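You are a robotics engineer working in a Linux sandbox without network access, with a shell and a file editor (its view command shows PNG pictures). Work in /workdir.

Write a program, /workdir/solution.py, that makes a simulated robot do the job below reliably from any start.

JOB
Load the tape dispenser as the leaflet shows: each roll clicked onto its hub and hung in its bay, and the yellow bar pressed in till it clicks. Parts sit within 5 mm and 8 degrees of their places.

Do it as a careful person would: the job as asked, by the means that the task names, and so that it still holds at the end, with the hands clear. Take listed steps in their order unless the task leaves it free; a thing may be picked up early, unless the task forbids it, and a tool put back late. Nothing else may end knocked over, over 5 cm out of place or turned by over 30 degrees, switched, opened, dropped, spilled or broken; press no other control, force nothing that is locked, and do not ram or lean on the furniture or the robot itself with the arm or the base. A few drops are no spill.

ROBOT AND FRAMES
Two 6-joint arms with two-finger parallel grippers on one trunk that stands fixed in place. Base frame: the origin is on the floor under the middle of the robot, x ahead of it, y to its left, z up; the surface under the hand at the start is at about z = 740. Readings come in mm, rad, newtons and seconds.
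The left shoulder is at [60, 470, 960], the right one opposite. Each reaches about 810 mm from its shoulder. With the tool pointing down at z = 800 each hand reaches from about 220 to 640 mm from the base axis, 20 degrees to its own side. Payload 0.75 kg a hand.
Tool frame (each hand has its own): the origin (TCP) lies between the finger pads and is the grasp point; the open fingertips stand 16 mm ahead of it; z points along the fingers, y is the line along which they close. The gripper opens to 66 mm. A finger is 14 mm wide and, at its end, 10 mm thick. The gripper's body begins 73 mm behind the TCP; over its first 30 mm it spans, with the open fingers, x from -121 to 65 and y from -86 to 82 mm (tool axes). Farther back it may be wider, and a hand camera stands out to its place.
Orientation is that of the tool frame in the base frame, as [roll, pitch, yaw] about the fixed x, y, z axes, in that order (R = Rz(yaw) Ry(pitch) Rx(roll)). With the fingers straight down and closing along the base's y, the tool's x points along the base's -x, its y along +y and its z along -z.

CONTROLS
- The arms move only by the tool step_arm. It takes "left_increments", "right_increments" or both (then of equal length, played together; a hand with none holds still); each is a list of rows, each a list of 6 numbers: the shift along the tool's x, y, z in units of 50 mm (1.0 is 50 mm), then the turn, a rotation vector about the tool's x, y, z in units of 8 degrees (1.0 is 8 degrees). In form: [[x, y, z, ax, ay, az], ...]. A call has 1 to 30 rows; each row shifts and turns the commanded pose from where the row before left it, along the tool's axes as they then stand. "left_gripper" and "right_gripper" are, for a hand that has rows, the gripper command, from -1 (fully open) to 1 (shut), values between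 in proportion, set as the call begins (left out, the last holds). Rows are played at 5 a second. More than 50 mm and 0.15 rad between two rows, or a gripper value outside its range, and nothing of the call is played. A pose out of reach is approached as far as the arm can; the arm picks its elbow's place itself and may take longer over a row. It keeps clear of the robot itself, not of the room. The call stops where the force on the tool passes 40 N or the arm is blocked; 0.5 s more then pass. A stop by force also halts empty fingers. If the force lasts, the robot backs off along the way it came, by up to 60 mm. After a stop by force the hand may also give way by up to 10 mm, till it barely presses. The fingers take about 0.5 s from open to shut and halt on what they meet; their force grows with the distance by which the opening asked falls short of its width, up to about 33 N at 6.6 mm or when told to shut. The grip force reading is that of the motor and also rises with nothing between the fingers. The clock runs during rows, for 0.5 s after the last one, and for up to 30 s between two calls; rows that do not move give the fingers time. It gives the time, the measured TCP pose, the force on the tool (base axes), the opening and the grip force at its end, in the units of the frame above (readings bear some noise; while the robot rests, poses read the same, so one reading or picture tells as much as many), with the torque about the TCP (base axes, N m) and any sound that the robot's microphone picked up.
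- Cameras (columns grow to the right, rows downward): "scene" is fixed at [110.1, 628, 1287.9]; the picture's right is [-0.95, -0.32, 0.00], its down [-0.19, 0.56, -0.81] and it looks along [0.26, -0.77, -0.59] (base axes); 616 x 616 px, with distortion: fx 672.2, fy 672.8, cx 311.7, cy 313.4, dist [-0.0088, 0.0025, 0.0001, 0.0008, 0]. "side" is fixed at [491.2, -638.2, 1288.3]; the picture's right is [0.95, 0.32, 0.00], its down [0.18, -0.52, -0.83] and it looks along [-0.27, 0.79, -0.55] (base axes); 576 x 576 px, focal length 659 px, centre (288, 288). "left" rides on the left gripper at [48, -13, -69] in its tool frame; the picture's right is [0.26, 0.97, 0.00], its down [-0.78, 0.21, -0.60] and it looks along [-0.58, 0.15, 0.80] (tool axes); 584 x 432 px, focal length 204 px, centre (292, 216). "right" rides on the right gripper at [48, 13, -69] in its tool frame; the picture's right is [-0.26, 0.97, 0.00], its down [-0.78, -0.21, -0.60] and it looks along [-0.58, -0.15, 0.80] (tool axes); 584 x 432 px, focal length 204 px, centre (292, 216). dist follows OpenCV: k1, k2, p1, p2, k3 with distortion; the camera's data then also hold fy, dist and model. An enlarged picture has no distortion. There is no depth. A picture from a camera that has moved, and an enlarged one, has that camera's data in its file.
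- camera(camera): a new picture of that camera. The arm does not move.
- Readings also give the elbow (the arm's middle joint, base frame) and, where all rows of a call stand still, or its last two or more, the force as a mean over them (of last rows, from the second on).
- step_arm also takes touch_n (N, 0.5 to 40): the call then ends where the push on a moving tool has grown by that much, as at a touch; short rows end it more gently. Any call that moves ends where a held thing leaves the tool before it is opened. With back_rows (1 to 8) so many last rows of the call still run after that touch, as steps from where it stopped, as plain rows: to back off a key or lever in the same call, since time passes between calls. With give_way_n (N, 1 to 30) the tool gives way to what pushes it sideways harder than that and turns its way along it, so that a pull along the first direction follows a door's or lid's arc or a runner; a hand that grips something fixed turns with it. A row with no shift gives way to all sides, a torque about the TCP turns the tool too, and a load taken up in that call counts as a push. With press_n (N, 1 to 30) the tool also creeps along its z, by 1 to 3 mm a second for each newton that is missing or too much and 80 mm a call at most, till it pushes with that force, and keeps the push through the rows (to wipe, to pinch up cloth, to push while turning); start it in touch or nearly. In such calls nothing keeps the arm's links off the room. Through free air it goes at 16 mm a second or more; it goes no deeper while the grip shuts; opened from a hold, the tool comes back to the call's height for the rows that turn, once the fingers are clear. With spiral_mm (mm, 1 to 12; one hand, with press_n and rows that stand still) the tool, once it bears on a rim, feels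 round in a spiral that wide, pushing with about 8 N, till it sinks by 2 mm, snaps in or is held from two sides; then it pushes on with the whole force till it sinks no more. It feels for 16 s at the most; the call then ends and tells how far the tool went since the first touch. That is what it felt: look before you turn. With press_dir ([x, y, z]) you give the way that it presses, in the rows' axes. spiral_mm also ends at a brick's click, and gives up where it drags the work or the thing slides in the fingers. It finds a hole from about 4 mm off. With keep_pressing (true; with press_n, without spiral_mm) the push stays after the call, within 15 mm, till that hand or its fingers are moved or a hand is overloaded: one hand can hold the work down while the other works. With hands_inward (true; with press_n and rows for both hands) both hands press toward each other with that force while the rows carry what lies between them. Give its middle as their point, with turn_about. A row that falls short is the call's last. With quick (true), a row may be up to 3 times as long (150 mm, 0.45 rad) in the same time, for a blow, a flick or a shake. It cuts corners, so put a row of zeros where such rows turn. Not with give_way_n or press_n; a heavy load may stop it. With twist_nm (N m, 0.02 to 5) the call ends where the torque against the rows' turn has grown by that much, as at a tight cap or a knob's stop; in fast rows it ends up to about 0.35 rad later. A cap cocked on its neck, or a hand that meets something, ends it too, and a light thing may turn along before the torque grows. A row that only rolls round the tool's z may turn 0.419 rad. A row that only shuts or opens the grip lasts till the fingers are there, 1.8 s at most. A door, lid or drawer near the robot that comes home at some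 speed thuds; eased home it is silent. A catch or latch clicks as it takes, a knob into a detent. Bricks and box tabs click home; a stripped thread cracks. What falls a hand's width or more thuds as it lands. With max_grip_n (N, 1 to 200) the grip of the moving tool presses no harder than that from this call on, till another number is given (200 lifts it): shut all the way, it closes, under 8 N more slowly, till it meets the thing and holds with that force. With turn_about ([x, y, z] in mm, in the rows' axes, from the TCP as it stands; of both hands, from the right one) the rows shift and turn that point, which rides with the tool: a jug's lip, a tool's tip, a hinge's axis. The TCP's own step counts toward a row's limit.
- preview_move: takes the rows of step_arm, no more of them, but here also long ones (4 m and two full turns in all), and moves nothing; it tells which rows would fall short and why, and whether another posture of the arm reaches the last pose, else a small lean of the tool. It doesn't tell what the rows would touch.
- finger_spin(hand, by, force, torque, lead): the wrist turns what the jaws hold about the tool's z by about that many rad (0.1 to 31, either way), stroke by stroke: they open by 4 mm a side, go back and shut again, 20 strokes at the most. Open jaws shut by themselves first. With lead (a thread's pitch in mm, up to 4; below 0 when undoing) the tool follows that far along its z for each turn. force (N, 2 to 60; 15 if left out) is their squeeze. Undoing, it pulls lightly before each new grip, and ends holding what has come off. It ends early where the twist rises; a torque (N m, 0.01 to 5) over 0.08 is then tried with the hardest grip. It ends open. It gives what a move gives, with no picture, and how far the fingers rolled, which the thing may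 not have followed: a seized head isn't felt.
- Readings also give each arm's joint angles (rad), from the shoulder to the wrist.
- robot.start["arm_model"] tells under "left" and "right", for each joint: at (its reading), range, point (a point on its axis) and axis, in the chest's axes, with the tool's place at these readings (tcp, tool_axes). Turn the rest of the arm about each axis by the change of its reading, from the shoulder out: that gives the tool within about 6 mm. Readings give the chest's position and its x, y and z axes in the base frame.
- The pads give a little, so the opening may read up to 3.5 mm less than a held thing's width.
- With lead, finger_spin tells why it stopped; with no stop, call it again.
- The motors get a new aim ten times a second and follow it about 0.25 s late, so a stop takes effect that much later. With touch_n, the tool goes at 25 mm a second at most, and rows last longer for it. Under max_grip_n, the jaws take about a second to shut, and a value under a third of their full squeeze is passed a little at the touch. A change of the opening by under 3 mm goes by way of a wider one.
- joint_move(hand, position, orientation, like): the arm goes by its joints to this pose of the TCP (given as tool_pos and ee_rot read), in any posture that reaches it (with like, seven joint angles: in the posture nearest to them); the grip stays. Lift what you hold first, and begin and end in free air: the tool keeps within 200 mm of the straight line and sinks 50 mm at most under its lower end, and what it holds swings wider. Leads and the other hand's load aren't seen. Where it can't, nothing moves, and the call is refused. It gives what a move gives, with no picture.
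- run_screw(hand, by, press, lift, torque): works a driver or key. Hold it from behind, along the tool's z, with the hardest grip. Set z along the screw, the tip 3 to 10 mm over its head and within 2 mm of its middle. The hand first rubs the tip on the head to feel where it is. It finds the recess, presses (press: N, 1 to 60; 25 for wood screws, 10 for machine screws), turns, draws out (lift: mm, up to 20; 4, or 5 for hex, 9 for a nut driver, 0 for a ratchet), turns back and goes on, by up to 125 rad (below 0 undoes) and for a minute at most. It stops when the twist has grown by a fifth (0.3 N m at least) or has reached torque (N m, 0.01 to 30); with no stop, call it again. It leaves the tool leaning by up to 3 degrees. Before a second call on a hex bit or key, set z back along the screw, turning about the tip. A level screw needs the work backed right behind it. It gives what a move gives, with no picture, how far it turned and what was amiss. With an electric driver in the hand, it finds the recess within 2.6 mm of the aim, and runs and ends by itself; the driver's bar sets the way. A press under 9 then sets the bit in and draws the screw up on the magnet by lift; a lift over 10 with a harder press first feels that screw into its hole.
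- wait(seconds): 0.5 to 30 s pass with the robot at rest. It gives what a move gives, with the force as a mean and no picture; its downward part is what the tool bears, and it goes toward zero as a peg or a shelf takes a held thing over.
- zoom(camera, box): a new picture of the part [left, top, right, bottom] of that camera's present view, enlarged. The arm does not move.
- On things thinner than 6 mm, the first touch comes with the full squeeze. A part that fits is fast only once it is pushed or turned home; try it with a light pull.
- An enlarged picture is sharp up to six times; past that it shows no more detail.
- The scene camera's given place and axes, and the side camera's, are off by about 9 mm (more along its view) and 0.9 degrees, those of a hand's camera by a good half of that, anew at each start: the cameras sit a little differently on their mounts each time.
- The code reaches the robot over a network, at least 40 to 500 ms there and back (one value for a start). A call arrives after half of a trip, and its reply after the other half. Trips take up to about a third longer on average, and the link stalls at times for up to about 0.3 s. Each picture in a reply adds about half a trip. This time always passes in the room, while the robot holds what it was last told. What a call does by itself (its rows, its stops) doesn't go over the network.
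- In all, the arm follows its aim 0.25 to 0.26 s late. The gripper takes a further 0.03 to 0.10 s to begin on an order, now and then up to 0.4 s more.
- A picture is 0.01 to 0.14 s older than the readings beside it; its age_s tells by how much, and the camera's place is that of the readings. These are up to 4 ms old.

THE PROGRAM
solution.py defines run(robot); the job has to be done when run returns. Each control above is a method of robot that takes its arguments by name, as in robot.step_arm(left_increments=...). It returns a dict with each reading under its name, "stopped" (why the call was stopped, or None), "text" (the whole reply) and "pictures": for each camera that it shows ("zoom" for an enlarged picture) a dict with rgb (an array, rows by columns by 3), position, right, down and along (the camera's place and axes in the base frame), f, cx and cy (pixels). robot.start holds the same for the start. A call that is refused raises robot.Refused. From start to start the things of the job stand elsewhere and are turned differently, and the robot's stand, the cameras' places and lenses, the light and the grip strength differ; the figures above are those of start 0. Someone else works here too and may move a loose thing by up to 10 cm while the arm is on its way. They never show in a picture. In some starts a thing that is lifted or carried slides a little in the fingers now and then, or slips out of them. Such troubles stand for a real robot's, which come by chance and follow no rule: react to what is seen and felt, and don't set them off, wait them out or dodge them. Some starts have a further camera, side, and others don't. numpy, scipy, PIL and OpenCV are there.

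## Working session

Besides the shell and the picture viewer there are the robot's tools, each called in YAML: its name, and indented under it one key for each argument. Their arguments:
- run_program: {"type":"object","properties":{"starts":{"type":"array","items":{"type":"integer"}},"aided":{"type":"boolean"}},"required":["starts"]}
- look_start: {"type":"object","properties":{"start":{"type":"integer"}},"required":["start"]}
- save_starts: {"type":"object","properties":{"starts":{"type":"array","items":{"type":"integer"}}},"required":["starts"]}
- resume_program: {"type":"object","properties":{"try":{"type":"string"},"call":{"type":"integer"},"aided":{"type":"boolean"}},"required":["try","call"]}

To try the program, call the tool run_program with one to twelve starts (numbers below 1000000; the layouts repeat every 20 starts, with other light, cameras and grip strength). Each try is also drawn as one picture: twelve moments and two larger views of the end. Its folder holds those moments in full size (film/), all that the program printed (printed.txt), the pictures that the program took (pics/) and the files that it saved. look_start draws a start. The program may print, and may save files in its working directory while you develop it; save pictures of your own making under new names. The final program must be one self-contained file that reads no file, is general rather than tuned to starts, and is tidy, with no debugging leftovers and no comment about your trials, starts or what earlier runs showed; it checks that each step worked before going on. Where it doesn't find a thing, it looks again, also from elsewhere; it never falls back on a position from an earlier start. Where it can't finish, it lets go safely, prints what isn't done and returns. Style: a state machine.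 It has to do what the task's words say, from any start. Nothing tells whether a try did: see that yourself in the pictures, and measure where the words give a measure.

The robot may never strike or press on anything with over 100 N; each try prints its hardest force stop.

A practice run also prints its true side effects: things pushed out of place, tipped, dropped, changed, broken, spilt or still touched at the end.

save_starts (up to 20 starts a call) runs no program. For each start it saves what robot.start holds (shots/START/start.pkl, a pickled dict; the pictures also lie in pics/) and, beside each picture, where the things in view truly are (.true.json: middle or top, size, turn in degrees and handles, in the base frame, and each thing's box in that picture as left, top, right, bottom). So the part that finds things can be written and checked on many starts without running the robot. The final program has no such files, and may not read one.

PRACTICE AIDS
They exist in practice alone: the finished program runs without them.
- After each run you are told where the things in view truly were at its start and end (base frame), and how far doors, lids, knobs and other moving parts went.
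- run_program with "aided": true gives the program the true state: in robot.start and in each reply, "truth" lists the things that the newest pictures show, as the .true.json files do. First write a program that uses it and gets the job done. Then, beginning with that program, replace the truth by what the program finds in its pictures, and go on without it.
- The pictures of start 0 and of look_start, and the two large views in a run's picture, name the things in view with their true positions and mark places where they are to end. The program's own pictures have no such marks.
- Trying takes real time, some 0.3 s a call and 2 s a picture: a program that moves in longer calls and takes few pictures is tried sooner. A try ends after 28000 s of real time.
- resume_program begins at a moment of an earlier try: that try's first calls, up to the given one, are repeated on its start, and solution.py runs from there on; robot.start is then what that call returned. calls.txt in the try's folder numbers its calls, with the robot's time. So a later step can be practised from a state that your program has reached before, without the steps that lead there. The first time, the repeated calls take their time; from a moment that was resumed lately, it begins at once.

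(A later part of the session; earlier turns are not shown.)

```bash
cd /workdir; wc -l src/*; cat src/10_geometry.py src/20_shapes.py
```

```text
    98 src/10_geometry.py
   189 src/20_shapes.py
   238 src/30_vision.py
   225 src/40_arm.py
   158 src/50_eyes.py
   265 src/60_motion.py
   290 src/70_plans.py
   488 src/80_job.py
     2 src/90_run.py
  1953 total
"""Load the tape dispenser: press the bar in, click each roll onto its hub and hang it in its bay.

The hand cameras fit known shapes to their pictures. A Kalman filter turns these fits into the
places of the parts and the errors of the arms, and a state machine (class Job) does the work.
Lengths are in mm and angles in rad. A pose is a 4 x 4 matrix; a twist is a shift and a rotation vector.
"""
import copy
import functools
import itertools
import math

import cv2
import numpy as np
from scipy.spatial.distance import cdist

TABLE = 740.0
UP = np.array([0.0, 0.0, 1.0])
DOWN = np.diag([-1.0, 1.0, -1.0, 1.0])
RANDOM = np.random.default_rng(0)


# ---------------------------------------------------------------- poses

def move(x=0.0, y=0.0, z=0.0):
    pose = np.eye(4)
    pose[:3, 3] = x, y, z
    return pose


def turn(axis, angle):
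    i, j = (axis + 1) % 3, (axis + 2) % 3
    pose = np.eye(4)
    pose[i, i] = pose[j, j] = math.cos(angle)
    pose[j, i] = math.sin(angle)
    pose[i, j] = -pose[j, i]
    return pose


def inv(pose):
    back = np.eye(4)
    back[:3, :3] = pose[:3, :3].T
    back[:3, 3] = -pose[:3, 3] @ pose[:3, :3]
    return back


def carry(pose, points):
    return np.asarray(points, float) @ pose[:3, :3].T + pose[:3, 3]


def from_twist(twist):
    pose = move(*twist[:3])
    pose[:3, :3] = cv2.Rodrigues(np.array(twist[3:], float))[0]
    return pose


def to_twist(pose):
    spin = np.array([pose[2, 1] - pose[1, 2], pose[0, 2] - pose[2, 0], pose[1, 0] - pose[0, 1]]) / 2
    sine = math.sqrt(spin @ spin)
    angle = math.atan2(sine, (pose[0, 0] + pose[1, 1] + pose[2, 2] - 1) / 2)
    return np.concatenate([pose[:3, 3], spin * (angle / sine if sine > 1e-12 else 1.0)])


def from_angles(position, angles):
    return move(*position) @ turn(2, angles[2]) @ turn(1, angles[1]) @ turn(0, angles[0])


def to_angles(pose):
    return [math.atan2(pose[2, 1], pose[2, 2]), math.atan2(-pose[2, 0], math.hypot(pose[0, 0], pose[1, 0])),
            math.atan2(pose[1, 0], pose[0, 0])]


def norm(vectors):
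    return np.sqrt(np.square(vectors).sum(-1))


def angle_between(a, b):
    return math.atan2(norm(np.cross(a, b)), np.dot(a, b))


def aligned(pose, axis, direction):
    """The pose, turned about its origin by the least that lays one of its axes along a direction."""
    spin = np.cross(pose[:3, axis], direction)
    spin *= angle_between(pose[:3, axis], direction) / max(norm(spin), 1e-12)
    return pose @ from_twist([0, 0, 0, *(spin @ pose[:3, :3])])


def shifted(pose, direction, distance):
    return move(*(np.asarray(direction) * distance)) @ pose


def about(point, rotation):
    return move(*point) @ rotation @ inv(move(*point))


def degrees(*angles):
    return [math.radians(angle) for angle in angles]


# ---------------------------------------------------------------- shapes

# Colours as (log red/green, log blue/green, log brightness) relative to the mat: mean and spread.
SLATE = (0.10, 0.19, -0.45), (0.07, 0.09, 0.7)
BLUE = (-0.27, 0.66, -0.1), (0.25, 0.22, 0.8)
RED = (1.2, 0.02, -0.3), (0.4, 0.15, 0.8)
WHITE = (0.2, 0.14, 0.7), (0.08, 0.08, 0.42)
KRAFT = (0.43, -0.25, 0.0), (0.1, 0.13, 0.7)
YELLOW = (0.37, -0.8, -0.1), (0.13, 0.42, 0.8)
BLACK = (0.19, 0.12, -1.3), (0.12, 0.12, 0.75)

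POST_TOP, POST_Y, PEG_X, PEG_LENGTH = 63.5, -64.0, 40.0, 10.0
WALL_TOP, SEAT_Y, SEAT_Z = 90.0, 18.0, 72.0
STAND_TOP, FLANGE_LOW, FLANGE_HIGH = 25.0, 15.0, 16.0
BORE, CORE, AXLE = 38.0, 39.9, 6.0
BAR_HEIGHT, BAR_WIDTH = 26.0, 18.0
FINGERTIP, PAD_X = 16.0, 3.3


def loft(rings, caps=True):
    """Corners and faces of the solid that joins a row of rings, each running counter-clockwise."""
    n, count = len(rings[0]), len(rings)
    faces = [[r * n + i, r * n + (i + 1) % n, (r + 1) * n + (i + 1) % n, (r + 1) * n + i]
             for r in range(count - 1) for i in range(n)]
    if caps:
        faces += [list(range(n))[::-1], list(range((count - 1) * n, count * n))]
    return [corner for ring in rings for corner in ring], faces


def circle(r, z, count=48):
    return [(r * math.cos(a), r * math.sin(a), z) for a in np.arange(count) * 2 * math.pi / count]


def lathe(profile, caps=True):
    return loft([circle(r, z) for r, z in profile], caps)


def rectangle(x0, x1, y0, y1, z):
    return [(x0, y0, z), (x1, y0, z), (x1, y1, z), (x0, y1, z)]


def rounded_box(x, y, z0, z1, r):
    def ring(inset, z):
        return [(sx * (x - r) + (r - inset) * math.cos(a + k * math.pi / 2),
                 sy * (y - r) + (r - inset) * math.sin(a + k * math.pi / 2), z)
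                for k, (sx, sy) in enumerate([(1, 1), (-1, 1), (-1, -1), (1, -1)]) for a in degrees(0, 30, 60, 90)]
    arc = [(0.98 * r * (1 - math.sin(a)), r * (1 - math.cos(a))) for a in degrees(0, 22.5, 45, 67.5, 90)]
    return loft([ring(inset, z0 + rise) for inset, rise in arc] + [ring(inset, z1 - rise) for inset, rise in arc[::-1]])


def face_normal(ring):
    normal = np.cross(ring, np.roll(ring, -1, 0)).sum(0)
    return normal / (norm(normal) + 1e-12)


class Shape:
    """A mesh with the edges that a camera can see, and boxes and tubes that bound it.

    marks are outlines drawn on it. spots tell its sides apart: each is a colour, whether it is there, and points.
    """

    def __init__(self, solids, colours=(), marks=(), boxes=(), tubes=(), spots=()):
        self.colours, self.boxes, self.tubes, self.spots, self.aloft = tuple(colours), boxes, tubes, spots, False
        corners, faces = [], []
        for solid_corners, solid_faces in solids:
            faces += [[i + len(corners) for i in face] for face in solid_faces]
            corners += solid_corners
        beside, triangles, normals = {}, [], []
        for face in faces:
            normal = face_normal([corners[i] for i in face])
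            for pair in zip(face, face[1:] + face[:1]):
                beside.setdefault(tuple(sorted(pair)), []).append(normal)
            triangles += [(face[0], b, c) for b, c in zip(face[1:], face[2:])]
            normals += [normal] * (len(face) - 2)
        for mark in marks:
            normal = face_normal(mark)
            for i in range(len(mark)):
                beside[len(corners) + i, len(corners) + (i + 1) % len(mark)] = [normal]
            corners += mark
        self.corners, self.triangles, self.normals = np.array(corners, float), np.array(triangles), np.array(normals)
        self.edges = np.array(list(beside))
        self.sides = np.array([(pair[0], pair[-1]) for pair in beside.values()])
        self.sharp = np.array([len(pair) == 1 or pair[0] @ pair[1] < 0.9 for pair in beside.values()])
        self.middle = (self.corners.min(0) + self.corners.max(0)) / 2
        self.radius = norm(self.corners - self.middle).max()
        grids = [[np.linspace(a, b, 2 + int((b - a) / 20)) for a, b in zip(*box)] for box in boxes]
        rings = [circle(r, z, 6 + int(r / 3)) for _, r, *levels in tubes for z in levels]
        self.hull = np.array([point for points in [itertools.product(*grid) for grid in grids] + rings for point in points])

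    def held(self):
        """The same shape up in the air, where it may be in any light and before any background."""
        twin = copy.copy(self)
        twin.colours, twin.aloft = tuple((mean, (1.4 * spread[0], 1.4 * spread[1], 1.5)) for mean, spread in self.colours), True
        return twin

    def lowest(self, pose):
        return carry(pose, self.corners)[:, 2].min()

    def laid(self, rotation):
        """The pose with this rotation in which the shape just touches z = 0 under its middle."""
        pose = rotation @ move(*-self.middle)
        return move(z=-self.lowest(pose)) @ pose

    def hides(self, pose, points):
        """Which of these points, in a camera's frame, lie behind the shape at this pose."""
        corners, normals = carry(pose, self.corners), self.normals @ pose[:3, :3].T
        offsets = (normals * corners[self.triangles[:, 0]]).sum(1)
        front = offsets < 0
        a, b, c = corners[self.triangles[front].T]
        s0, s1, s2 = (points @ np.cross(u, v).T < 0 for u, v in ((a, b), (b, c), (c, a)))
        winding = (s0 & s1 & s2).astype(np.int8) - ~(s0 | s1 | s2)
        return (winding * (points @ normals[front].T - offsets[front] < -0.7)).sum(1) > 0

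    def distance(self, points):
        """Signed distance of points, in the shape's frame, from its boxes and tubes."""
        gaps = [np.maximum(low - points, points - high) for low, high in np.array(self.boxes, float)]
        r, z = norm(points[:, :2]), points[:, 2]
        gaps += [np.stack([np.maximum(r0 - r, r - r1), np.maximum(z0 - z, z - z1)], 1) for r0, r1, z0, z1 in self.tubes]
        return np.min([norm(np.maximum(gap, 0)) + np.minimum(gap.max(1), 0) for gap in gaps], 0)


def dispenser_shape():
    """Origin under the base; the bar's post lies toward -y and the bays side by side along x."""
    half = [(50, 16), (22, WALL_TOP), (13.5, WALL_TOP), (6.6, 79), (6.6, 69), (3, 66)]
    wall = [(SEAT_Y + y, z) for y, z in half] + [(SEAT_Y - y, z) for y, z in half[::-1]]
    solids = [rounded_box(66, 80, 0, 16, 4.7), loft([rectangle(-58, 58, -75, -53, z) for z in (16, POST_TOP)])]
    boxes = [((-66, -80, 0), (66, 80, 16)), ((-58, -75, 0), (58, -53, POST_TOP))]
    for x in (-55.75, -17.25, 5.25, 55.75):
        solids.append(loft([[(x + side, y, z) for y, z in wall] for side in (-4, 4)]))
    for y, z in ((23, WALL_TOP), (31, 75), (40, 55), (48, 33)):
        boxes.append(((-60, SEAT_Y - y, 0), (60, SEAT_Y + y, z)))
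    sockets = [rectangle(x - 6.8, x + 6.8, POST_Y - 6.8, POST_Y + 6.8, POST_TOP) for x in (-PEG_X, PEG_X)]
    return Shape(solids, [SLATE], sockets, boxes)


def bar_shape():
    """Origin between the feet of the pegs, x along the bar."""
    pegs = [loft([rectangle(x - 5, x + 5, -5, 5, z) for z in (0, PEG_LENGTH)]) for x in (-PEG_X, PEG_X)]
    along = np.linspace(-30, 30, 5)
    plate = [(x, 0, BAR_HEIGHT) for x in along]
    paint = [(x, y, z) for x in along for y, z in ((-9, 18), (9, 18), (0, PEG_LENGTH))]
    paint += [(x, y, z) for x in (-PEG_X, PEG_X) for y, z in ((-5, 4), (5, 4), (0, 0))]
    return Shape([rounded_box(58, BAR_WIDTH / 2, PEG_LENGTH, BAR_HEIGHT, 2)] + pegs, [YELLOW],
                 [rectangle(-55.4, 55.4, -7, 7, BAR_HEIGHT)], [((-58, -9, 0), (58, 9, BAR_HEIGHT))],
                 spots=[(YELLOW, False, plate), (YELLOW, True, paint)])


def roll_shape(radius, width, colour):
    ring = lathe([(BORE, 0), (radius, 0), (radius, width), (BORE, width), (BORE, 0)], caps=False)
    return Shape([ring], [colour], [circle(CORE, width), circle(CORE, 0)[::-1]], tubes=[(BORE, radius, 0, width)])


def hub_shape(width, colours, radius=None):
    """Origin at the axle's end on the flange side; with a radius, the hub bears its roll."""
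    top = FLANGE_HIGH + width
    outside = [(42.5, FLANGE_LOW), (42.5, FLANGE_HIGH), (37.4, FLANGE_HIGH)]
    if radius:
        outside[2:] = [(radius, FLANGE_HIGH), (radius, top), (BORE, top), (BORE, top - 3)]
    profile = [(AXLE, 0), (AXLE, FLANGE_LOW), *outside, (37.4, top - 3), (34, top + 1), (31, top + 1), (31, top - 1),
               (AXLE, top - 1), (AXLE, top + 14.5), (AXLE - 0.5, top + 15.5), (AXLE - 1.5, top + 16)]
    tubes = [(-99, radius or 42.5, FLANGE_LOW, top + 1), (-99, AXLE, 0, top + 16)]
    spots = [(colours[-1], True, circle(40.3, FLANGE_LOW, 12)), (colours[-1], False, circle(40.3, top, 12))]
    return Shape([lathe(profile)], colours, [circle(CORE, top)] if radius else [], tubes=tubes, spots=spots if radius else ())


def finger_pair(rings, opening):
    return [loft([[(x, side * (opening / 2 + y), z) for x, y, z in ring[::side]] for ring in rings]) for side in (1, -1)]


def fingers_shape(opening):
    """The blades of the two fingers in the tool frame; only their outlines count."""
    rings = [[(-17.1, 4.1, -28), (17.7, 2.5, -28), (16.5, 21.6, -28), (-17.1, 18, -28)],
             rectangle(-1.8, 8.3, 0, 0.5, FINGERTIP)]
    shape = Shape(finger_pair(rings, opening), [BLACK])
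    keep = shape.corners[shape.edges, 2].max(1) > 0
    shape.edges, shape.sides, shape.sharp = shape.edges[keep], shape.sides[keep], np.zeros(keep.sum(), bool)
    return shape


def hand_shape(opening):
    """A little more than the fingers and the gripper's body: all that may be in the way of a view."""
    rings = [rectangle(-26, 22, 8, 25, -75), rectangle(-30, 27, 6, 24, -56), rectangle(-31, 30, 4.5, 23, -44),
             rectangle(-26, 29, 3.2, 22, -34), rectangle(-20, 19, 2, 21, -26), rectangle(-3, 9.5, -0.8, 2, 17)]
    solids = finger_pair(rings, opening)
    solids.append(loft([rectangle(-33, 33, -77, 77, z) for z in (-135, -73)]))
    solids.append(loft([rectangle(-115, -30, -25, 25, z) for z in (-140, -88)]))
    return Shape(solids)
```

```bash
cd /workdir; cat src/30_vision.py src/40_arm.py
```

```text
# ---------------------------------------------------------------- fitting shapes to pictures

MAT = np.array([83.0, 102.0, 89.5])
NOISE = RANDOM.normal(size=(6000, 6))


def log_colour(rgb):
    """Log red/green, log blue/green and log brightness."""
    return np.log(rgb + 8) @ np.float32([[1, 0, 1 / 3], [-1, -1, 1 / 3], [0, 1, 1 / 3]])


def colour_gains(picture):
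    """Factors that give the mat its own colour; the black fingers give the first guess of the camera's cast."""
    rgb = cv2.blur(np.asarray(picture['rgb'], np.float32), (3, 3)).reshape(-1, 3)
    low, high = np.percentile(rgb.sum(1), (8, 22))
    black = rgb[(rgb.sum(1) >= low) & (rgb.sum(1) <= high)].mean(0) + 1
    gains = (black.mean() / black) ** 0.9
    for _ in range(4):
        is_mat = norm((log_colour(rgb * gains) - log_colour(MAT)) / (0.1, 0.1, 0.8)) < 1
        if is_mat.mean() > 0.015:
            gains = MAT / np.median(rgb[is_mat], 0)
    return gains


class View:
    """One picture, with the maps of colour and of edges that the fits read."""

    def __init__(self, picture, gains):
        self.f, self.centre, self.gains = picture['f'], np.array([picture['cx'], picture['cy']]) - 0.5, gains
        self.rgb = cv2.GaussianBlur(np.float32(picture['rgb'] * gains), (0, 0), 0.7)
        self.size = np.array(self.rgb.shape[1::-1])
        self.colour = log_colour(self.rgb) - log_colour(MAT)
        self.colour[np.median(picture['rgb'], 2) > 248] = WHITE[0]
        self.maps = {}

    def project(self, points):
        return points[..., :2] / np.maximum(points[..., 2:], 1.0) * self.f + self.centre

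    def likeness(self, colours):
        """For each pixel, how well it matches one of these colours, from 0 to 1."""
        if colours not in self.maps:
            misfit = np.min([norm((self.colour - mean) / spread) for mean, spread in colours], 0)
            self.maps[colours] = (1 / (1 + (misfit / 1.3) ** 6)).astype(np.float32)
        return self.maps[colours]

    def mismatch(self, shape, pose):
        """How wrong the colours are at those of a shape's spots that face the camera, from 0 to 1."""
        errors = []
        for colour, there, points in shape.spots:
            seen = carry(pose, points)
            x, y = np.clip(self.project(seen[~shape.hides(pose, seen)]).round(), 0, self.size - 1).astype(int).T
            errors.extend(np.abs(self.likeness((colour,))[y, x] - there))
        return sum(errors) / max(len(errors), 1)

    def ridges(self, blur):
        """For eight directions, how clearly an edge runs across that direction near each pixel."""
        if blur not in self.maps:
            smooth = cv2.GaussianBlur(self.rgb, (0, 0), 1.0)
            smooth_x, smooth_y = (cv2.Sobel(smooth, -1, *order) / 8 for order in ((1, 0), (0, 1)))
            xx, xy, yy = ((a * b).sum(2) / (smooth.mean(2) + 30) ** 2
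                          for a, b in ((smooth_x, smooth_x), (smooth_x, smooth_y), (smooth_y, smooth_y)))
            layers = []
            for k in range(8):
                c, s = math.cos(k * math.pi / 8), math.sin(k * math.pi / 8)
                across = np.maximum(c * c * xx + 2 * c * s * xy + s * s * yy, 0)
                layer = across / (xx + yy + 0.05 ** 2)
                layers.append(cv2.GaussianBlur(layer ** 3, (0, 0), blur))
            self.maps[blur] = np.array(layers)
        return self.maps[blur]

    def nearest_edges(self, pixels, normals, reach):
        """How far along its normal each pixel is from an edge, and how sure that is."""
        steps = np.arange(-3 * reach - 3, 3 * reach + 3.1, 0.5)
        along = normals[:, ::-1] * [-1, 1]
        lines = (pixels[:, None] + steps[:, None] * normals[:, None]).astype(np.float32)
        profile = np.mean([cv2.remap(self.rgb, lines + np.float32(k * along[:, None]), None, cv2.INTER_LINEAR,
                                     borderMode=cv2.BORDER_REPLICATE) for k in (-1.5, 0, 1.5)], 0)
        slope = norm(profile[:, 2:] - profile[:, :-2])
        before, here, after = slope[:, :-2], slope[:, 1:-1], slope[:, 2:]
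        offset = steps[2:-2] + np.clip(0.25 * (after - before) / np.maximum(2 * here - after - before, 1e-6), -0.25, 0.25)
        contrast = (here / (profile[:, 2:-2].mean(2) + 30)) ** 2
        weight = ((here >= before) & (here > after)) * contrast / (contrast + 0.09 ** 2)
        weight *= np.exp(-0.5 * (offset / reach) ** 2) * (0.2 + here / (here.max(1, keepdims=True) + 1e-9))
        total = weight.sum(1)
        return (weight * offset).sum(1) / (total + 1e-9), total / (total + 0.15)


class Outline:
    """Points on the visible edges of a shape, at a pose in the camera's frame."""

    def __init__(self, view, shape, pose, blockers, count):
        self.view, self.shape = view, shape
        start, end = shape.corners[shape.edges.T]
        front = ((shape.sides * (start - inv(pose)[:3, 3])[:, None]).sum(2) < 0).T
        depth = np.minimum(carry(pose, start)[:, 2], carry(pose, end)[:, 2])
        shown = ((front[0] != front[1]) | (front[0] & shape.sharp)) & (depth > 5)
        start, way = start[shown], (end - start)[shown]
        lengths = norm(view.project(carry(pose, start + way)) - view.project(carry(pose, start))).clip(1e-6, 600)
        ends = np.cumsum(lengths)
        marks = np.arange(1.5, lengths.sum(), max(3.0, lengths.sum() / count))
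        edge = np.searchsorted(ends, marks)
        points, way = start[edge] + way[edge] * (1 - (ends[edge] - marks) / lengths[edge])[:, None], way[edge]
        seen = carry(pose, points)
        own = ~shape.hides(pose, seen)
        pixels = view.project(seen)
        free = own & (pixels > 3).all(1) & (pixels < view.size - 4).all(1)
        for other, other_pose in blockers:
            free[free] = ~other.hides(other_pose, seen[free])
        self.points, self.way, self.share = points[free], way[free], free.sum() / max(own.sum(), 1)
        self.pixels, self.normals, self.slopes = self.linearise(pose)
        self.beside = [side * 2.5 * self.normals for side in (1, -1)]
        rays = [np.c_[(self.pixels + step - view.centre) / view.f, np.ones(len(step))] for step in self.beside]
        self.inside = [shape.hides(pose, 3000 * ray) for ray in rays]

    def linearise(self, pose):
        """Pixels, edge normals, and how a twist of the shape moves each pixel along its normal."""
        seen = carry(pose, self.points)
        pixels = self.view.project(seen)
        along = self.view.project(carry(pose, self.points + 1e-3 * self.way)) - pixels
        normals = along[:, ::-1] * [-1, 1] / (norm(along)[:, None] + 1e-12)
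        pull = np.c_[normals * self.view.f, -(normals * (pixels - self.view.centre)).sum(1)] / seen[:, 2:] @ pose[:3, :3]
        return pixels, normals, np.c_[pull, np.cross(self.points, pull)]

    def scores(self, pose, twists, blur):
        """How well edges and colours agree with the picture after each of these twists."""
        view = self.view
        spin = twists[:, None, 3:]
        swing = np.cross(spin, self.points)
        pixels = view.project(carry(pose, self.points + twists[:, None, :3] + swing + np.cross(spin, swing) / 2))

        def index(at):
            at = np.clip(np.rint(at), 0, view.size - 1).astype(int)
            return at[..., 1], at[..., 0]
        direction = np.rint(np.arctan2(self.normals[:, 1], self.normals[:, 0]) * 8 / math.pi).astype(int) % 8
        edges = view.ridges(blur)[(direction, *index(pixels))].mean(1)
        likeness = cv2.GaussianBlur(view.likeness(self.shape.colours), (0, 0), blur / 2)
        found, inside = np.hstack([likeness[index(pixels + step)] for step in self.beside]), np.hstack(self.inside)
        around = 0.25 if self.shape.aloft else (found @ ~inside) / max((~inside).sum(), 1)
        return edges, (found @ inside) / max(inside.sum(), 1) - around


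class Fit:
    """A shape's pose in the camera's frame, refined from a guess, with its covariance and quality."""

    # How many points of the outline are used, and how many pixels each round of refinement reaches.
    WIDE, NEAR = (240, ((7, 5, 4), (3, 2, 1.5, 1.2, 1))), (240, ((3, 3, 2), (2, 1.5, 1.2, 1)))
    FINE = 900, ((2, 1.5, 1.2), (1, 1, 1))

    def __init__(self, view, shape, pose, expected, covariance, blockers, stages=FINE):
        self.pose, self.quality, self.share = pose, 0.0, 0.0
        self.coloured = self.good = self.sure = False
        prior = np.linalg.inv(covariance)
        for reaches in stages[1]:
            outline = Outline(view, shape, self.pose, blockers, stages[0])
            if len(outline.points) < 20:
                return
            for reach in reaches:
                pixels, normals, slopes = outline.linearise(self.pose)
                offsets, weights = view.nearest_edges(pixels, normals, reach)
                weighted = slopes.T * weights / (1.2 * reach) ** 2
                information, pull = weighted @ slopes, weighted @ offsets
                step = np.linalg.solve(information + prior, pull + prior @ to_twist(inv(self.pose) @ expected))
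                self.pose = self.pose @ from_twist(step)
        self.covariance = np.linalg.inv(information + np.diag([1e-4] * 3 + [1.0] * 3))
        self.measured = self.covariance @ (pull - information @ step)
        self.share, self.edge, self.slopes = outline.share, weights.mean(), slopes
        self.colour = outline.scores(self.pose, np.zeros((1, 6)), 1.0)[1][0]
        self.quality = self.edge + 0.3 * self.colour
        self.coloured = self.colour > (0.12 if shape.aloft or {YELLOW, KRAFT} & set(shape.colours) else 0.3)
        self.good = self.edge > (0.5 if self.coloured else 0.62)
        self.sure = self.coloured and self.edge > 0.5 and self.quality > 0.78


def likely_poses(view, shape, pose, covariance, blockers, tries, keep):
    """The best distinct poses among random draws round a pose, each with its score."""
    outline = Outline(view, shape, pose, blockers, 300)
    if len(outline.points) < 15:
        return []
    root = np.linalg.cholesky(covariance)
    spread = math.sqrt(((outline.slopes @ root) ** 2).sum(1).mean())
    blur = 1.0 if spread < 4 else 2.0 if spread < 12 else 4.0
    twists = NOISE[:tries] * np.linspace(0, 1, tries)[:, None] ** 0.2 * 1.5 @ root.T
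    edges, colours = outline.scores(pose, twists, blur)
    scores, best = edges + 0.5 * colours, []
    for _ in range(keep):
        top = twists[scores.argmax()]
        scores[norm((twists - top) @ outline.slopes.T) < 1.5 * blur * math.sqrt(len(outline.points))] = -9
        for size in (0.3, 0.15, 0.08):
            near = top + np.vstack([np.zeros(6), NOISE[:min(tries // 15, 150)] @ root.T * size])
            edges, colours = outline.scores(pose, near, max(1.0, blur / 2))
            top = near[(edges + 0.5 * colours).argmax()]
        best.append(((edges + 0.5 * colours).max(), pose @ from_twist(top)))
    return best


def best_fit(view, shape, expected, covariance, blockers):
    """Refine the likeliest guesses, then hop about the best, as it may have locked onto a neighbouring edge."""
    def refined(pose, stages):
        return Fit(view, shape, pose, expected, covariance, blockers, stages)
    tries, keep = (1500, 3) if covariance[:3, :3].trace() < 60 else (6000, 6)
    guesses = [expected] + [pose for _, pose in likely_poses(view, shape, expected, covariance, blockers, tries, keep)]
    best = max((refined(pose, stages) for pose in guesses for stages in (Fit.NEAR, Fit.WIDE)), key=lambda fit: fit.quality)
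    idle = 0
    while best.quality > 0 and idle < 10:
        spread = np.linalg.inv(best.slopes.T @ best.slopes / (9 * len(best.slopes)) + np.linalg.inv(covariance))
        fit = refined(best.pose @ from_twist(np.linalg.cholesky(spread) @ RANDOM.normal(size=6)), Fit.NEAR if idle % 3 else Fit.WIDE)
        idle = 0 if fit.quality > best.quality + 0.02 else idle + 1
        best = fit if fit.quality > best.quality else best
    return refined(best.pose, Fit.FINE)


def colour_peaks(view, camera, shape, attitudes, favour, keep):
    """Poses on the table where the picture's colours look like the shape: the best attitudes at up to four places."""
    cell, half = 3.0, int(shape.radius / 3.0) + 8
    x, y = np.meshgrid(190 + cell * np.arange(170), -450 + cell * np.arange(320))
    level = TABLE + carry(attitudes[0], shape.corners)[:, 2].mean()
    pixels = view.project(carry(inv(camera), np.dstack([x, y, np.full(x.shape, level)])))
    plan = cv2.remap(view.likeness(shape.colours), pixels.astype(np.float32), None, cv2.INTER_LINEAR)
    plan, layers = plan * np.float32(favour(x, y)), []
    for attitude in attitudes:
        inside = np.zeros((2 * half + 1,) * 2, np.uint8)
        for triangle in (carry(attitude, shape.corners)[shape.triangles, :2] / cell + half).round().astype(np.int32):
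            cv2.fillConvexPoly(inside, triangle, 1)
        around = cv2.dilate(inside, np.ones((13, 13), np.uint8)) - cv2.dilate(inside, np.ones((5, 5), np.uint8))
        layers.append(cv2.filter2D(plan, -1, np.float32(inside / inside.sum() - around / around.sum())))
    layers, peaks = np.array(layers), []
    least = max(0.02, 0.15 * layers.max())
    for _ in range(4):
        peak = np.unravel_index(layers.argmax(), layers.shape)
        if layers[peak] < least:
            break
        near = np.hypot(x - x[peak[1:]], y - y[peak[1:]]) < 0.7 * shape.radius
        local, layers[:, near] = layers[:, near], -1
        peaks += [move(x[near][local[k].argmax()], y[near][local[k].argmax()], TABLE) @ attitudes[k]
                  for k in np.argsort(-local.max(1))[:keep]]
    return peaks


# ---------------------------------------------------------------- the arms

def camera_pose(picture):
    left, _, right = np.linalg.svd(np.array([picture['right'], picture['down'], picture['along']], float).T)
    pose = move(*picture['position'])
    pose[:3, :3] = left @ right
    return pose


class Arm:
    """One arm as its motors read it. Joint angles are kept unmirrored, the same for both arms."""

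    LIMITS = np.array([(-3.05, 3.05), (-1.81, 1.22), (0.04, 3.1), (-3.05, 3.05), (-1.83, 2.19), (-3.05, 3.05)])
    DROOP = np.array([0.0, -0.022, -0.008, 0.0, -0.002, 0.0])
    DROOPS = (-0.003, -0.036, -0.022, -0.007, -0.01, -0.007), (0.003, -0.008, -0.002, 0.007, 0.004, 0.007)
    PLAY = np.array([0.0045, 0.014, 0.006, 0.003, 0.0015, 0.002])
    STIFFNESS = np.array([50, 265, 227, 20, 60, 15])
    AXES = (2, 1, 1, 0, 1, 0)
    UPPER, FORE, HAND = (59.55, 0.0, 300.0), 300.0, 199.7
    LINKS = (move(), move(), move(*UPPER) @ turn(1, -math.pi / 2), move(FORE), move(), move())
    FLANGE = move(HAND) @ turn(1, math.pi / 2)
    REACH = norm(UPPER) + FORE

    def __init__(self, side, start):
        self.side, self.outward = side, 1 if side == 'left' else -1
        self.signs = np.array([-self.outward, 1, 1, -self.outward, 1, -self.outward])
        self.shoulder = np.add(start['chest position'], start['arm_model'][side]['point'][1]).round()
        self.read(start)
        self.mount = inv(self.pose(self.q)) @ camera_pose(start['pictures'][side])
        self.droop, self.play, self.aim, self.looked_from = self.DROOP, self.PLAY, self.q + self.DROOP, self.q
        self.whole, self.calibrated, self.placed = None, False, False
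        self.load, self.way, self.hold, self.asked, self.way_out = None, None, 0.0, self.opening, None

    def read(self, reply):
        """Take in a reply; the reading of the tool's pose sharpens the coarser joint readings."""
        q = np.delete(reply[self.side + '_joint angles'], 2) * self.signs
        weights = np.array([7, 7, 7, 1200, 1200, 1200])
        slopes = self.slopes(self.pose, q) * weights[:, None]
        error = self.gap(self.pose(q), from_angles(reply[self.side + '_tool_pos'], reply[self.side + '_ee_rot'])) * weights
        self.q = q + np.linalg.solve(slopes.T @ slopes + np.eye(6) * 1200 ** 2, slopes.T @ error)
        self.opening, self.force = reply[self.side + '_opening'], np.array(reply[self.side + '_force'])

    def has_lost_load(self):
        return self.load is not None and self.opening < self.hold - 6

    def is_propped(self):
        """True if something pushes the tool up by more than the joints' friction can explain."""
        return self.force[2] > 6.5

    @staticmethod
    def gap(pose, goal):
        """Shift and turn from one pose to another, in base axes."""
        return np.concatenate([goal[:3, 3] - pose[:3, 3], to_twist(goal @ inv(pose))[3:]])

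    def slopes(self, model, q):
        here = model(q)
        return np.array([self.gap(here, model(q + step)) for step in np.eye(6) * 1e-5]).T / 1e-5

    def frames(self, q):
        frames = [move(*self.shoulder)]
        for link, axis, angle in zip(self.LINKS, self.AXES, q):
            frames.append(frames[-1] @ link @ turn(axis, angle))
        return frames[1:] + [frames[-1] @ self.FLANGE]

    def pose(self, q):
        return self.frames(q)[-1]

    def weight(self, q):
        """Roughly the torque of the arm's own weight on each joint (N m)."""
        frames = self.frames(q)
        masses = [(1, 0.0094, frames[2][:3, 3]), (2, 0.0069, frames[3][:3, 3]), (5, 0.0083, carry(frames[6], (-15, 0, -90)))]
        torques = np.zeros(6)
        for j, (frame, axis) in enumerate(zip(frames, self.AXES)):
            lever = sum(force * (point - frame[:3, 3]) for last, force, point in masses if j <= last)
            torques[j] = frame[0, axis] * lever[1] - frame[1, axis] * lever[0]
        return torques

    def overreach(self, pose):
        return norm(pose[:3, 3] - self.HAND * pose[:3, 2] - self.shoulder) - self.REACH

    def solve(self, pose):
        """Both sets of joint angles that give this pose; none if it is out of reach."""
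        wrist = pose[:3, 3] - self.HAND * pose[:3, 2] - self.shoulder
        span, upper = norm(wrist), norm(self.UPPER)
        if not 10 < span < self.REACH - 0.1:
            return []
        heading, rise = math.atan2(wrist[1], wrist[0]), math.asin(wrist[2] / span)
        at_shoulder = math.acos((upper ** 2 + span ** 2 - self.FORE ** 2) / (2 * upper * span))
        pitch = math.acos((self.FORE ** 2 + span ** 2 - upper ** 2) / (2 * self.FORE * span)) - rise
        shoulder = math.pi / 2 - rise - at_shoulder - math.atan2(self.UPPER[0], self.UPPER[2])
        m = (turn(1, -pitch) @ turn(2, -heading) @ pose)[:3, :3] @ self.FLANGE[:3, :3].T
        return [np.array([heading, shoulder, pitch - shoulder + math.pi / 2, math.atan2(s * m[1, 0], -s * m[2, 0]),
                          s * math.acos(min(1.0, max(-1.0, m[0, 0]))), math.atan2(s * m[0, 1], s * m[0, 2])])
                for s in (1, -1)]

    def ease(self, q):
        """1 well inside the arm's range, 0 or less at a joint limit, at full stretch or with the wrist straight."""
        upper = norm(self.UPPER)
        bend = q[2] - math.atan2(self.UPPER[0], self.UPPER[2])
        span = math.sqrt(upper ** 2 + self.FORE ** 2 + 2 * upper * self.FORE * math.cos(bend))
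        margins = np.minimum(q - self.LIMITS[:, 0], self.LIMITS[:, 1] - q)
        return min(1.0, (margins.min() - 0.05) / 0.25, (self.REACH - 3 - span) / 30, (abs(q[4]) - 0.2) / 0.4)


# ---------------------------------------------------------------- what is known of the world

class Thing:
    """Something in sight: its pose is in the base frame or, while an arm holds it, in that arm's tool frame.

    rests are its stable poses over the table, the usual one first; yaws and spins are the turns to search by
    colour and by outline. tumbles are all the attitudes it may have after a fall, twins the poses that look alike.
    riders are the things that sit on it and go where it goes.
    """

    def __init__(self, name, shape, rests, yaws=(0.0,), spins=(0.0,), tumbles=(), twins=()):
        self.name, self.shape, self.rests, self.yaws, self.spins = name, shape, rests, yaws, spins
        self.tumbles, self.twins = [shape.laid(rotation) for rotation in tumbles], twins
        self.pose, self.holder, self.riders, self.round = None, None, [], len(yaws) == 1

    def variances(self, spread):
        return (np.array(spread) * [1, 1, 1, 1, 1, 0.01 if self.round else 1]) ** 2


class World:
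    """Kalman filter over the errors of both arms and the poses of the things."""

    BASE, OFFSET, SAG, LOCAL, MOUNT = (slice(6 * k, 6 * k + 6) for k in range(5))
    LOCAL_SPREAD = np.array([1.2, 1.2, 1.2, 0.006, 0.006, 0.006])
    ARM_SPREAD = np.concatenate([(4, 4, 8, 0.01, 0.01, 0.01), [0.025] * 6, (1e-4, 0.002, 0.004, 0.012, 0.012, 0.012),
                                 LOCAL_SPREAD, (4, 4, 8, 0.007, 0.007, 0.007)])
    MIDDLE = move(400, 50, TABLE)

    def __init__(self, arms, things):
        sizes = [30] * len(arms) + [6] * len(things)
        self.at = {owner: np.arange(end - size, end) for owner, size, end in zip(arms + things, sizes, np.cumsum(sizes))}
        self.state = np.zeros(sum(sizes))
        self.covariance = np.diag(np.concatenate([self.ARM_SPREAD] * len(arms) + [np.ones(6 * len(things))]) ** 2)

    def tool(self, arm, q=None, state=None):
        """Where the tool truly is at these joint readings."""
        q = arm.q if q is None else q
        errors = (self.state if state is None else state)[self.at[arm]]
        bent = arm.pose(q + errors[self.OFFSET] + errors[self.SAG] * arm.weight(q))
        return self.MIDDLE @ from_twist(errors[self.BASE]) @ inv(self.MIDDLE) @ bent @ from_twist(errors[self.LOCAL])

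    def mount(self, arm, state=None):
        return arm.mount @ from_twist((self.state if state is None else state)[self.at[arm]][self.MOUNT])

    def camera(self, arm, state=None):
        return self.tool(arm, state=state) @ self.mount(arm, state)

    def pose(self, thing, state=None):
        pose = thing.pose @ from_twist((self.state if state is None else state)[self.at[thing]])
        return pose if thing.holder is None else self.tool(thing.holder, state=state) @ pose

    def in_hand(self, thing):
        return thing.pose @ from_twist(self.state[self.at[thing]])

    def joints(self, arm, goal, near, rounds=3):
        """The joint readings, nearest to those given, at which the tool is truly at the goal."""
        q = near
        for _ in range(rounds):
            options = arm.solve(goal @ inv(self.tool(arm, q)) @ arm.pose(q))
            if not options:
                return None
            q = min(options, key=lambda option: np.abs(option - near).sum())
        return q

    def put(self, thing, pose, spread, holder=None):
        """Start afresh on a thing, from a pose in the base frame."""
        thing.pose, thing.holder = pose if holder is None else inv(self.tool(holder)) @ pose, holder
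        at = self.at[thing]
        self.state[at] = self.covariance[at, :] = self.covariance[:, at] = 0
        self.loosen(thing, spread)

    def loosen(self, thing, spread):
        at = self.at[thing]
        self.covariance[at, at] += thing.variances(spread)

    def drift(self, arm):
        """The part of an arm's error that no model explains changes as the arm moves."""
        kept = math.exp(-norm(arm.q - arm.looked_from) / 2.0 - 0.005)
        at, arm.looked_from = self.at[arm][self.LOCAL], arm.q
        self.state[at] *= kept
        self.covariance[at, :] *= kept
        self.covariance[:, at] *= kept
        self.covariance[at, at] += (1 - kept ** 2) * self.LOCAL_SPREAD ** 2

    def linearise(self, arm, thing, state):
        """The thing's pose in the arm's camera frame, and how it depends on the state."""
        def seen(at_state):
            return inv(self.camera(arm, at_state)) @ self.pose(thing, at_state)
        pose, slopes = seen(state), np.zeros((6, len(state)))
        for i in np.concatenate([self.at[owner] for owner in {arm, thing, thing.holder or arm}]):
            nudged = state.copy()
            nudged[i] += 1e-5
            slopes[:, i] = to_twist(inv(pose) @ seen(nudged)) / 1e-5
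        return pose, slopes

    def expect(self, arm, thing):
        pose, slopes = self.linearise(arm, thing, self.state)
        return pose, slopes @ self.covariance @ slopes.T

    def update(self, arm, thing, fit, gate=math.inf):
        """Take in a fit, unless it disagrees with what is known by more than the gate allows."""
        ray = inv(fit.pose)[:3, 3] - thing.shape.middle
        noise = fit.covariance * 2 + np.diag([0.15] * 3 + [0.002] * 3) ** 2
        noise[:3, :3] += np.outer(ray, ray) * 0.005 ** 2
        state = self.state
        for _ in range(3):
            pose, slopes = self.linearise(arm, thing, state)
            difference = to_twist(inv(pose) @ fit.pose) + fit.measured + slopes @ (state - self.state)
            if thing.round:
                difference[5] = 0
            weight = np.linalg.inv(slopes @ self.covariance @ slopes.T + noise)
            gain = self.covariance @ slopes.T @ weight
            state = self.state + gain @ difference
        if difference @ weight @ difference > gate:
            return False
        self.state = state
        self.covariance -= gain @ slopes @ self.covariance
        self.covariance = (self.covariance + self.covariance.T) / 2
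        return True
```

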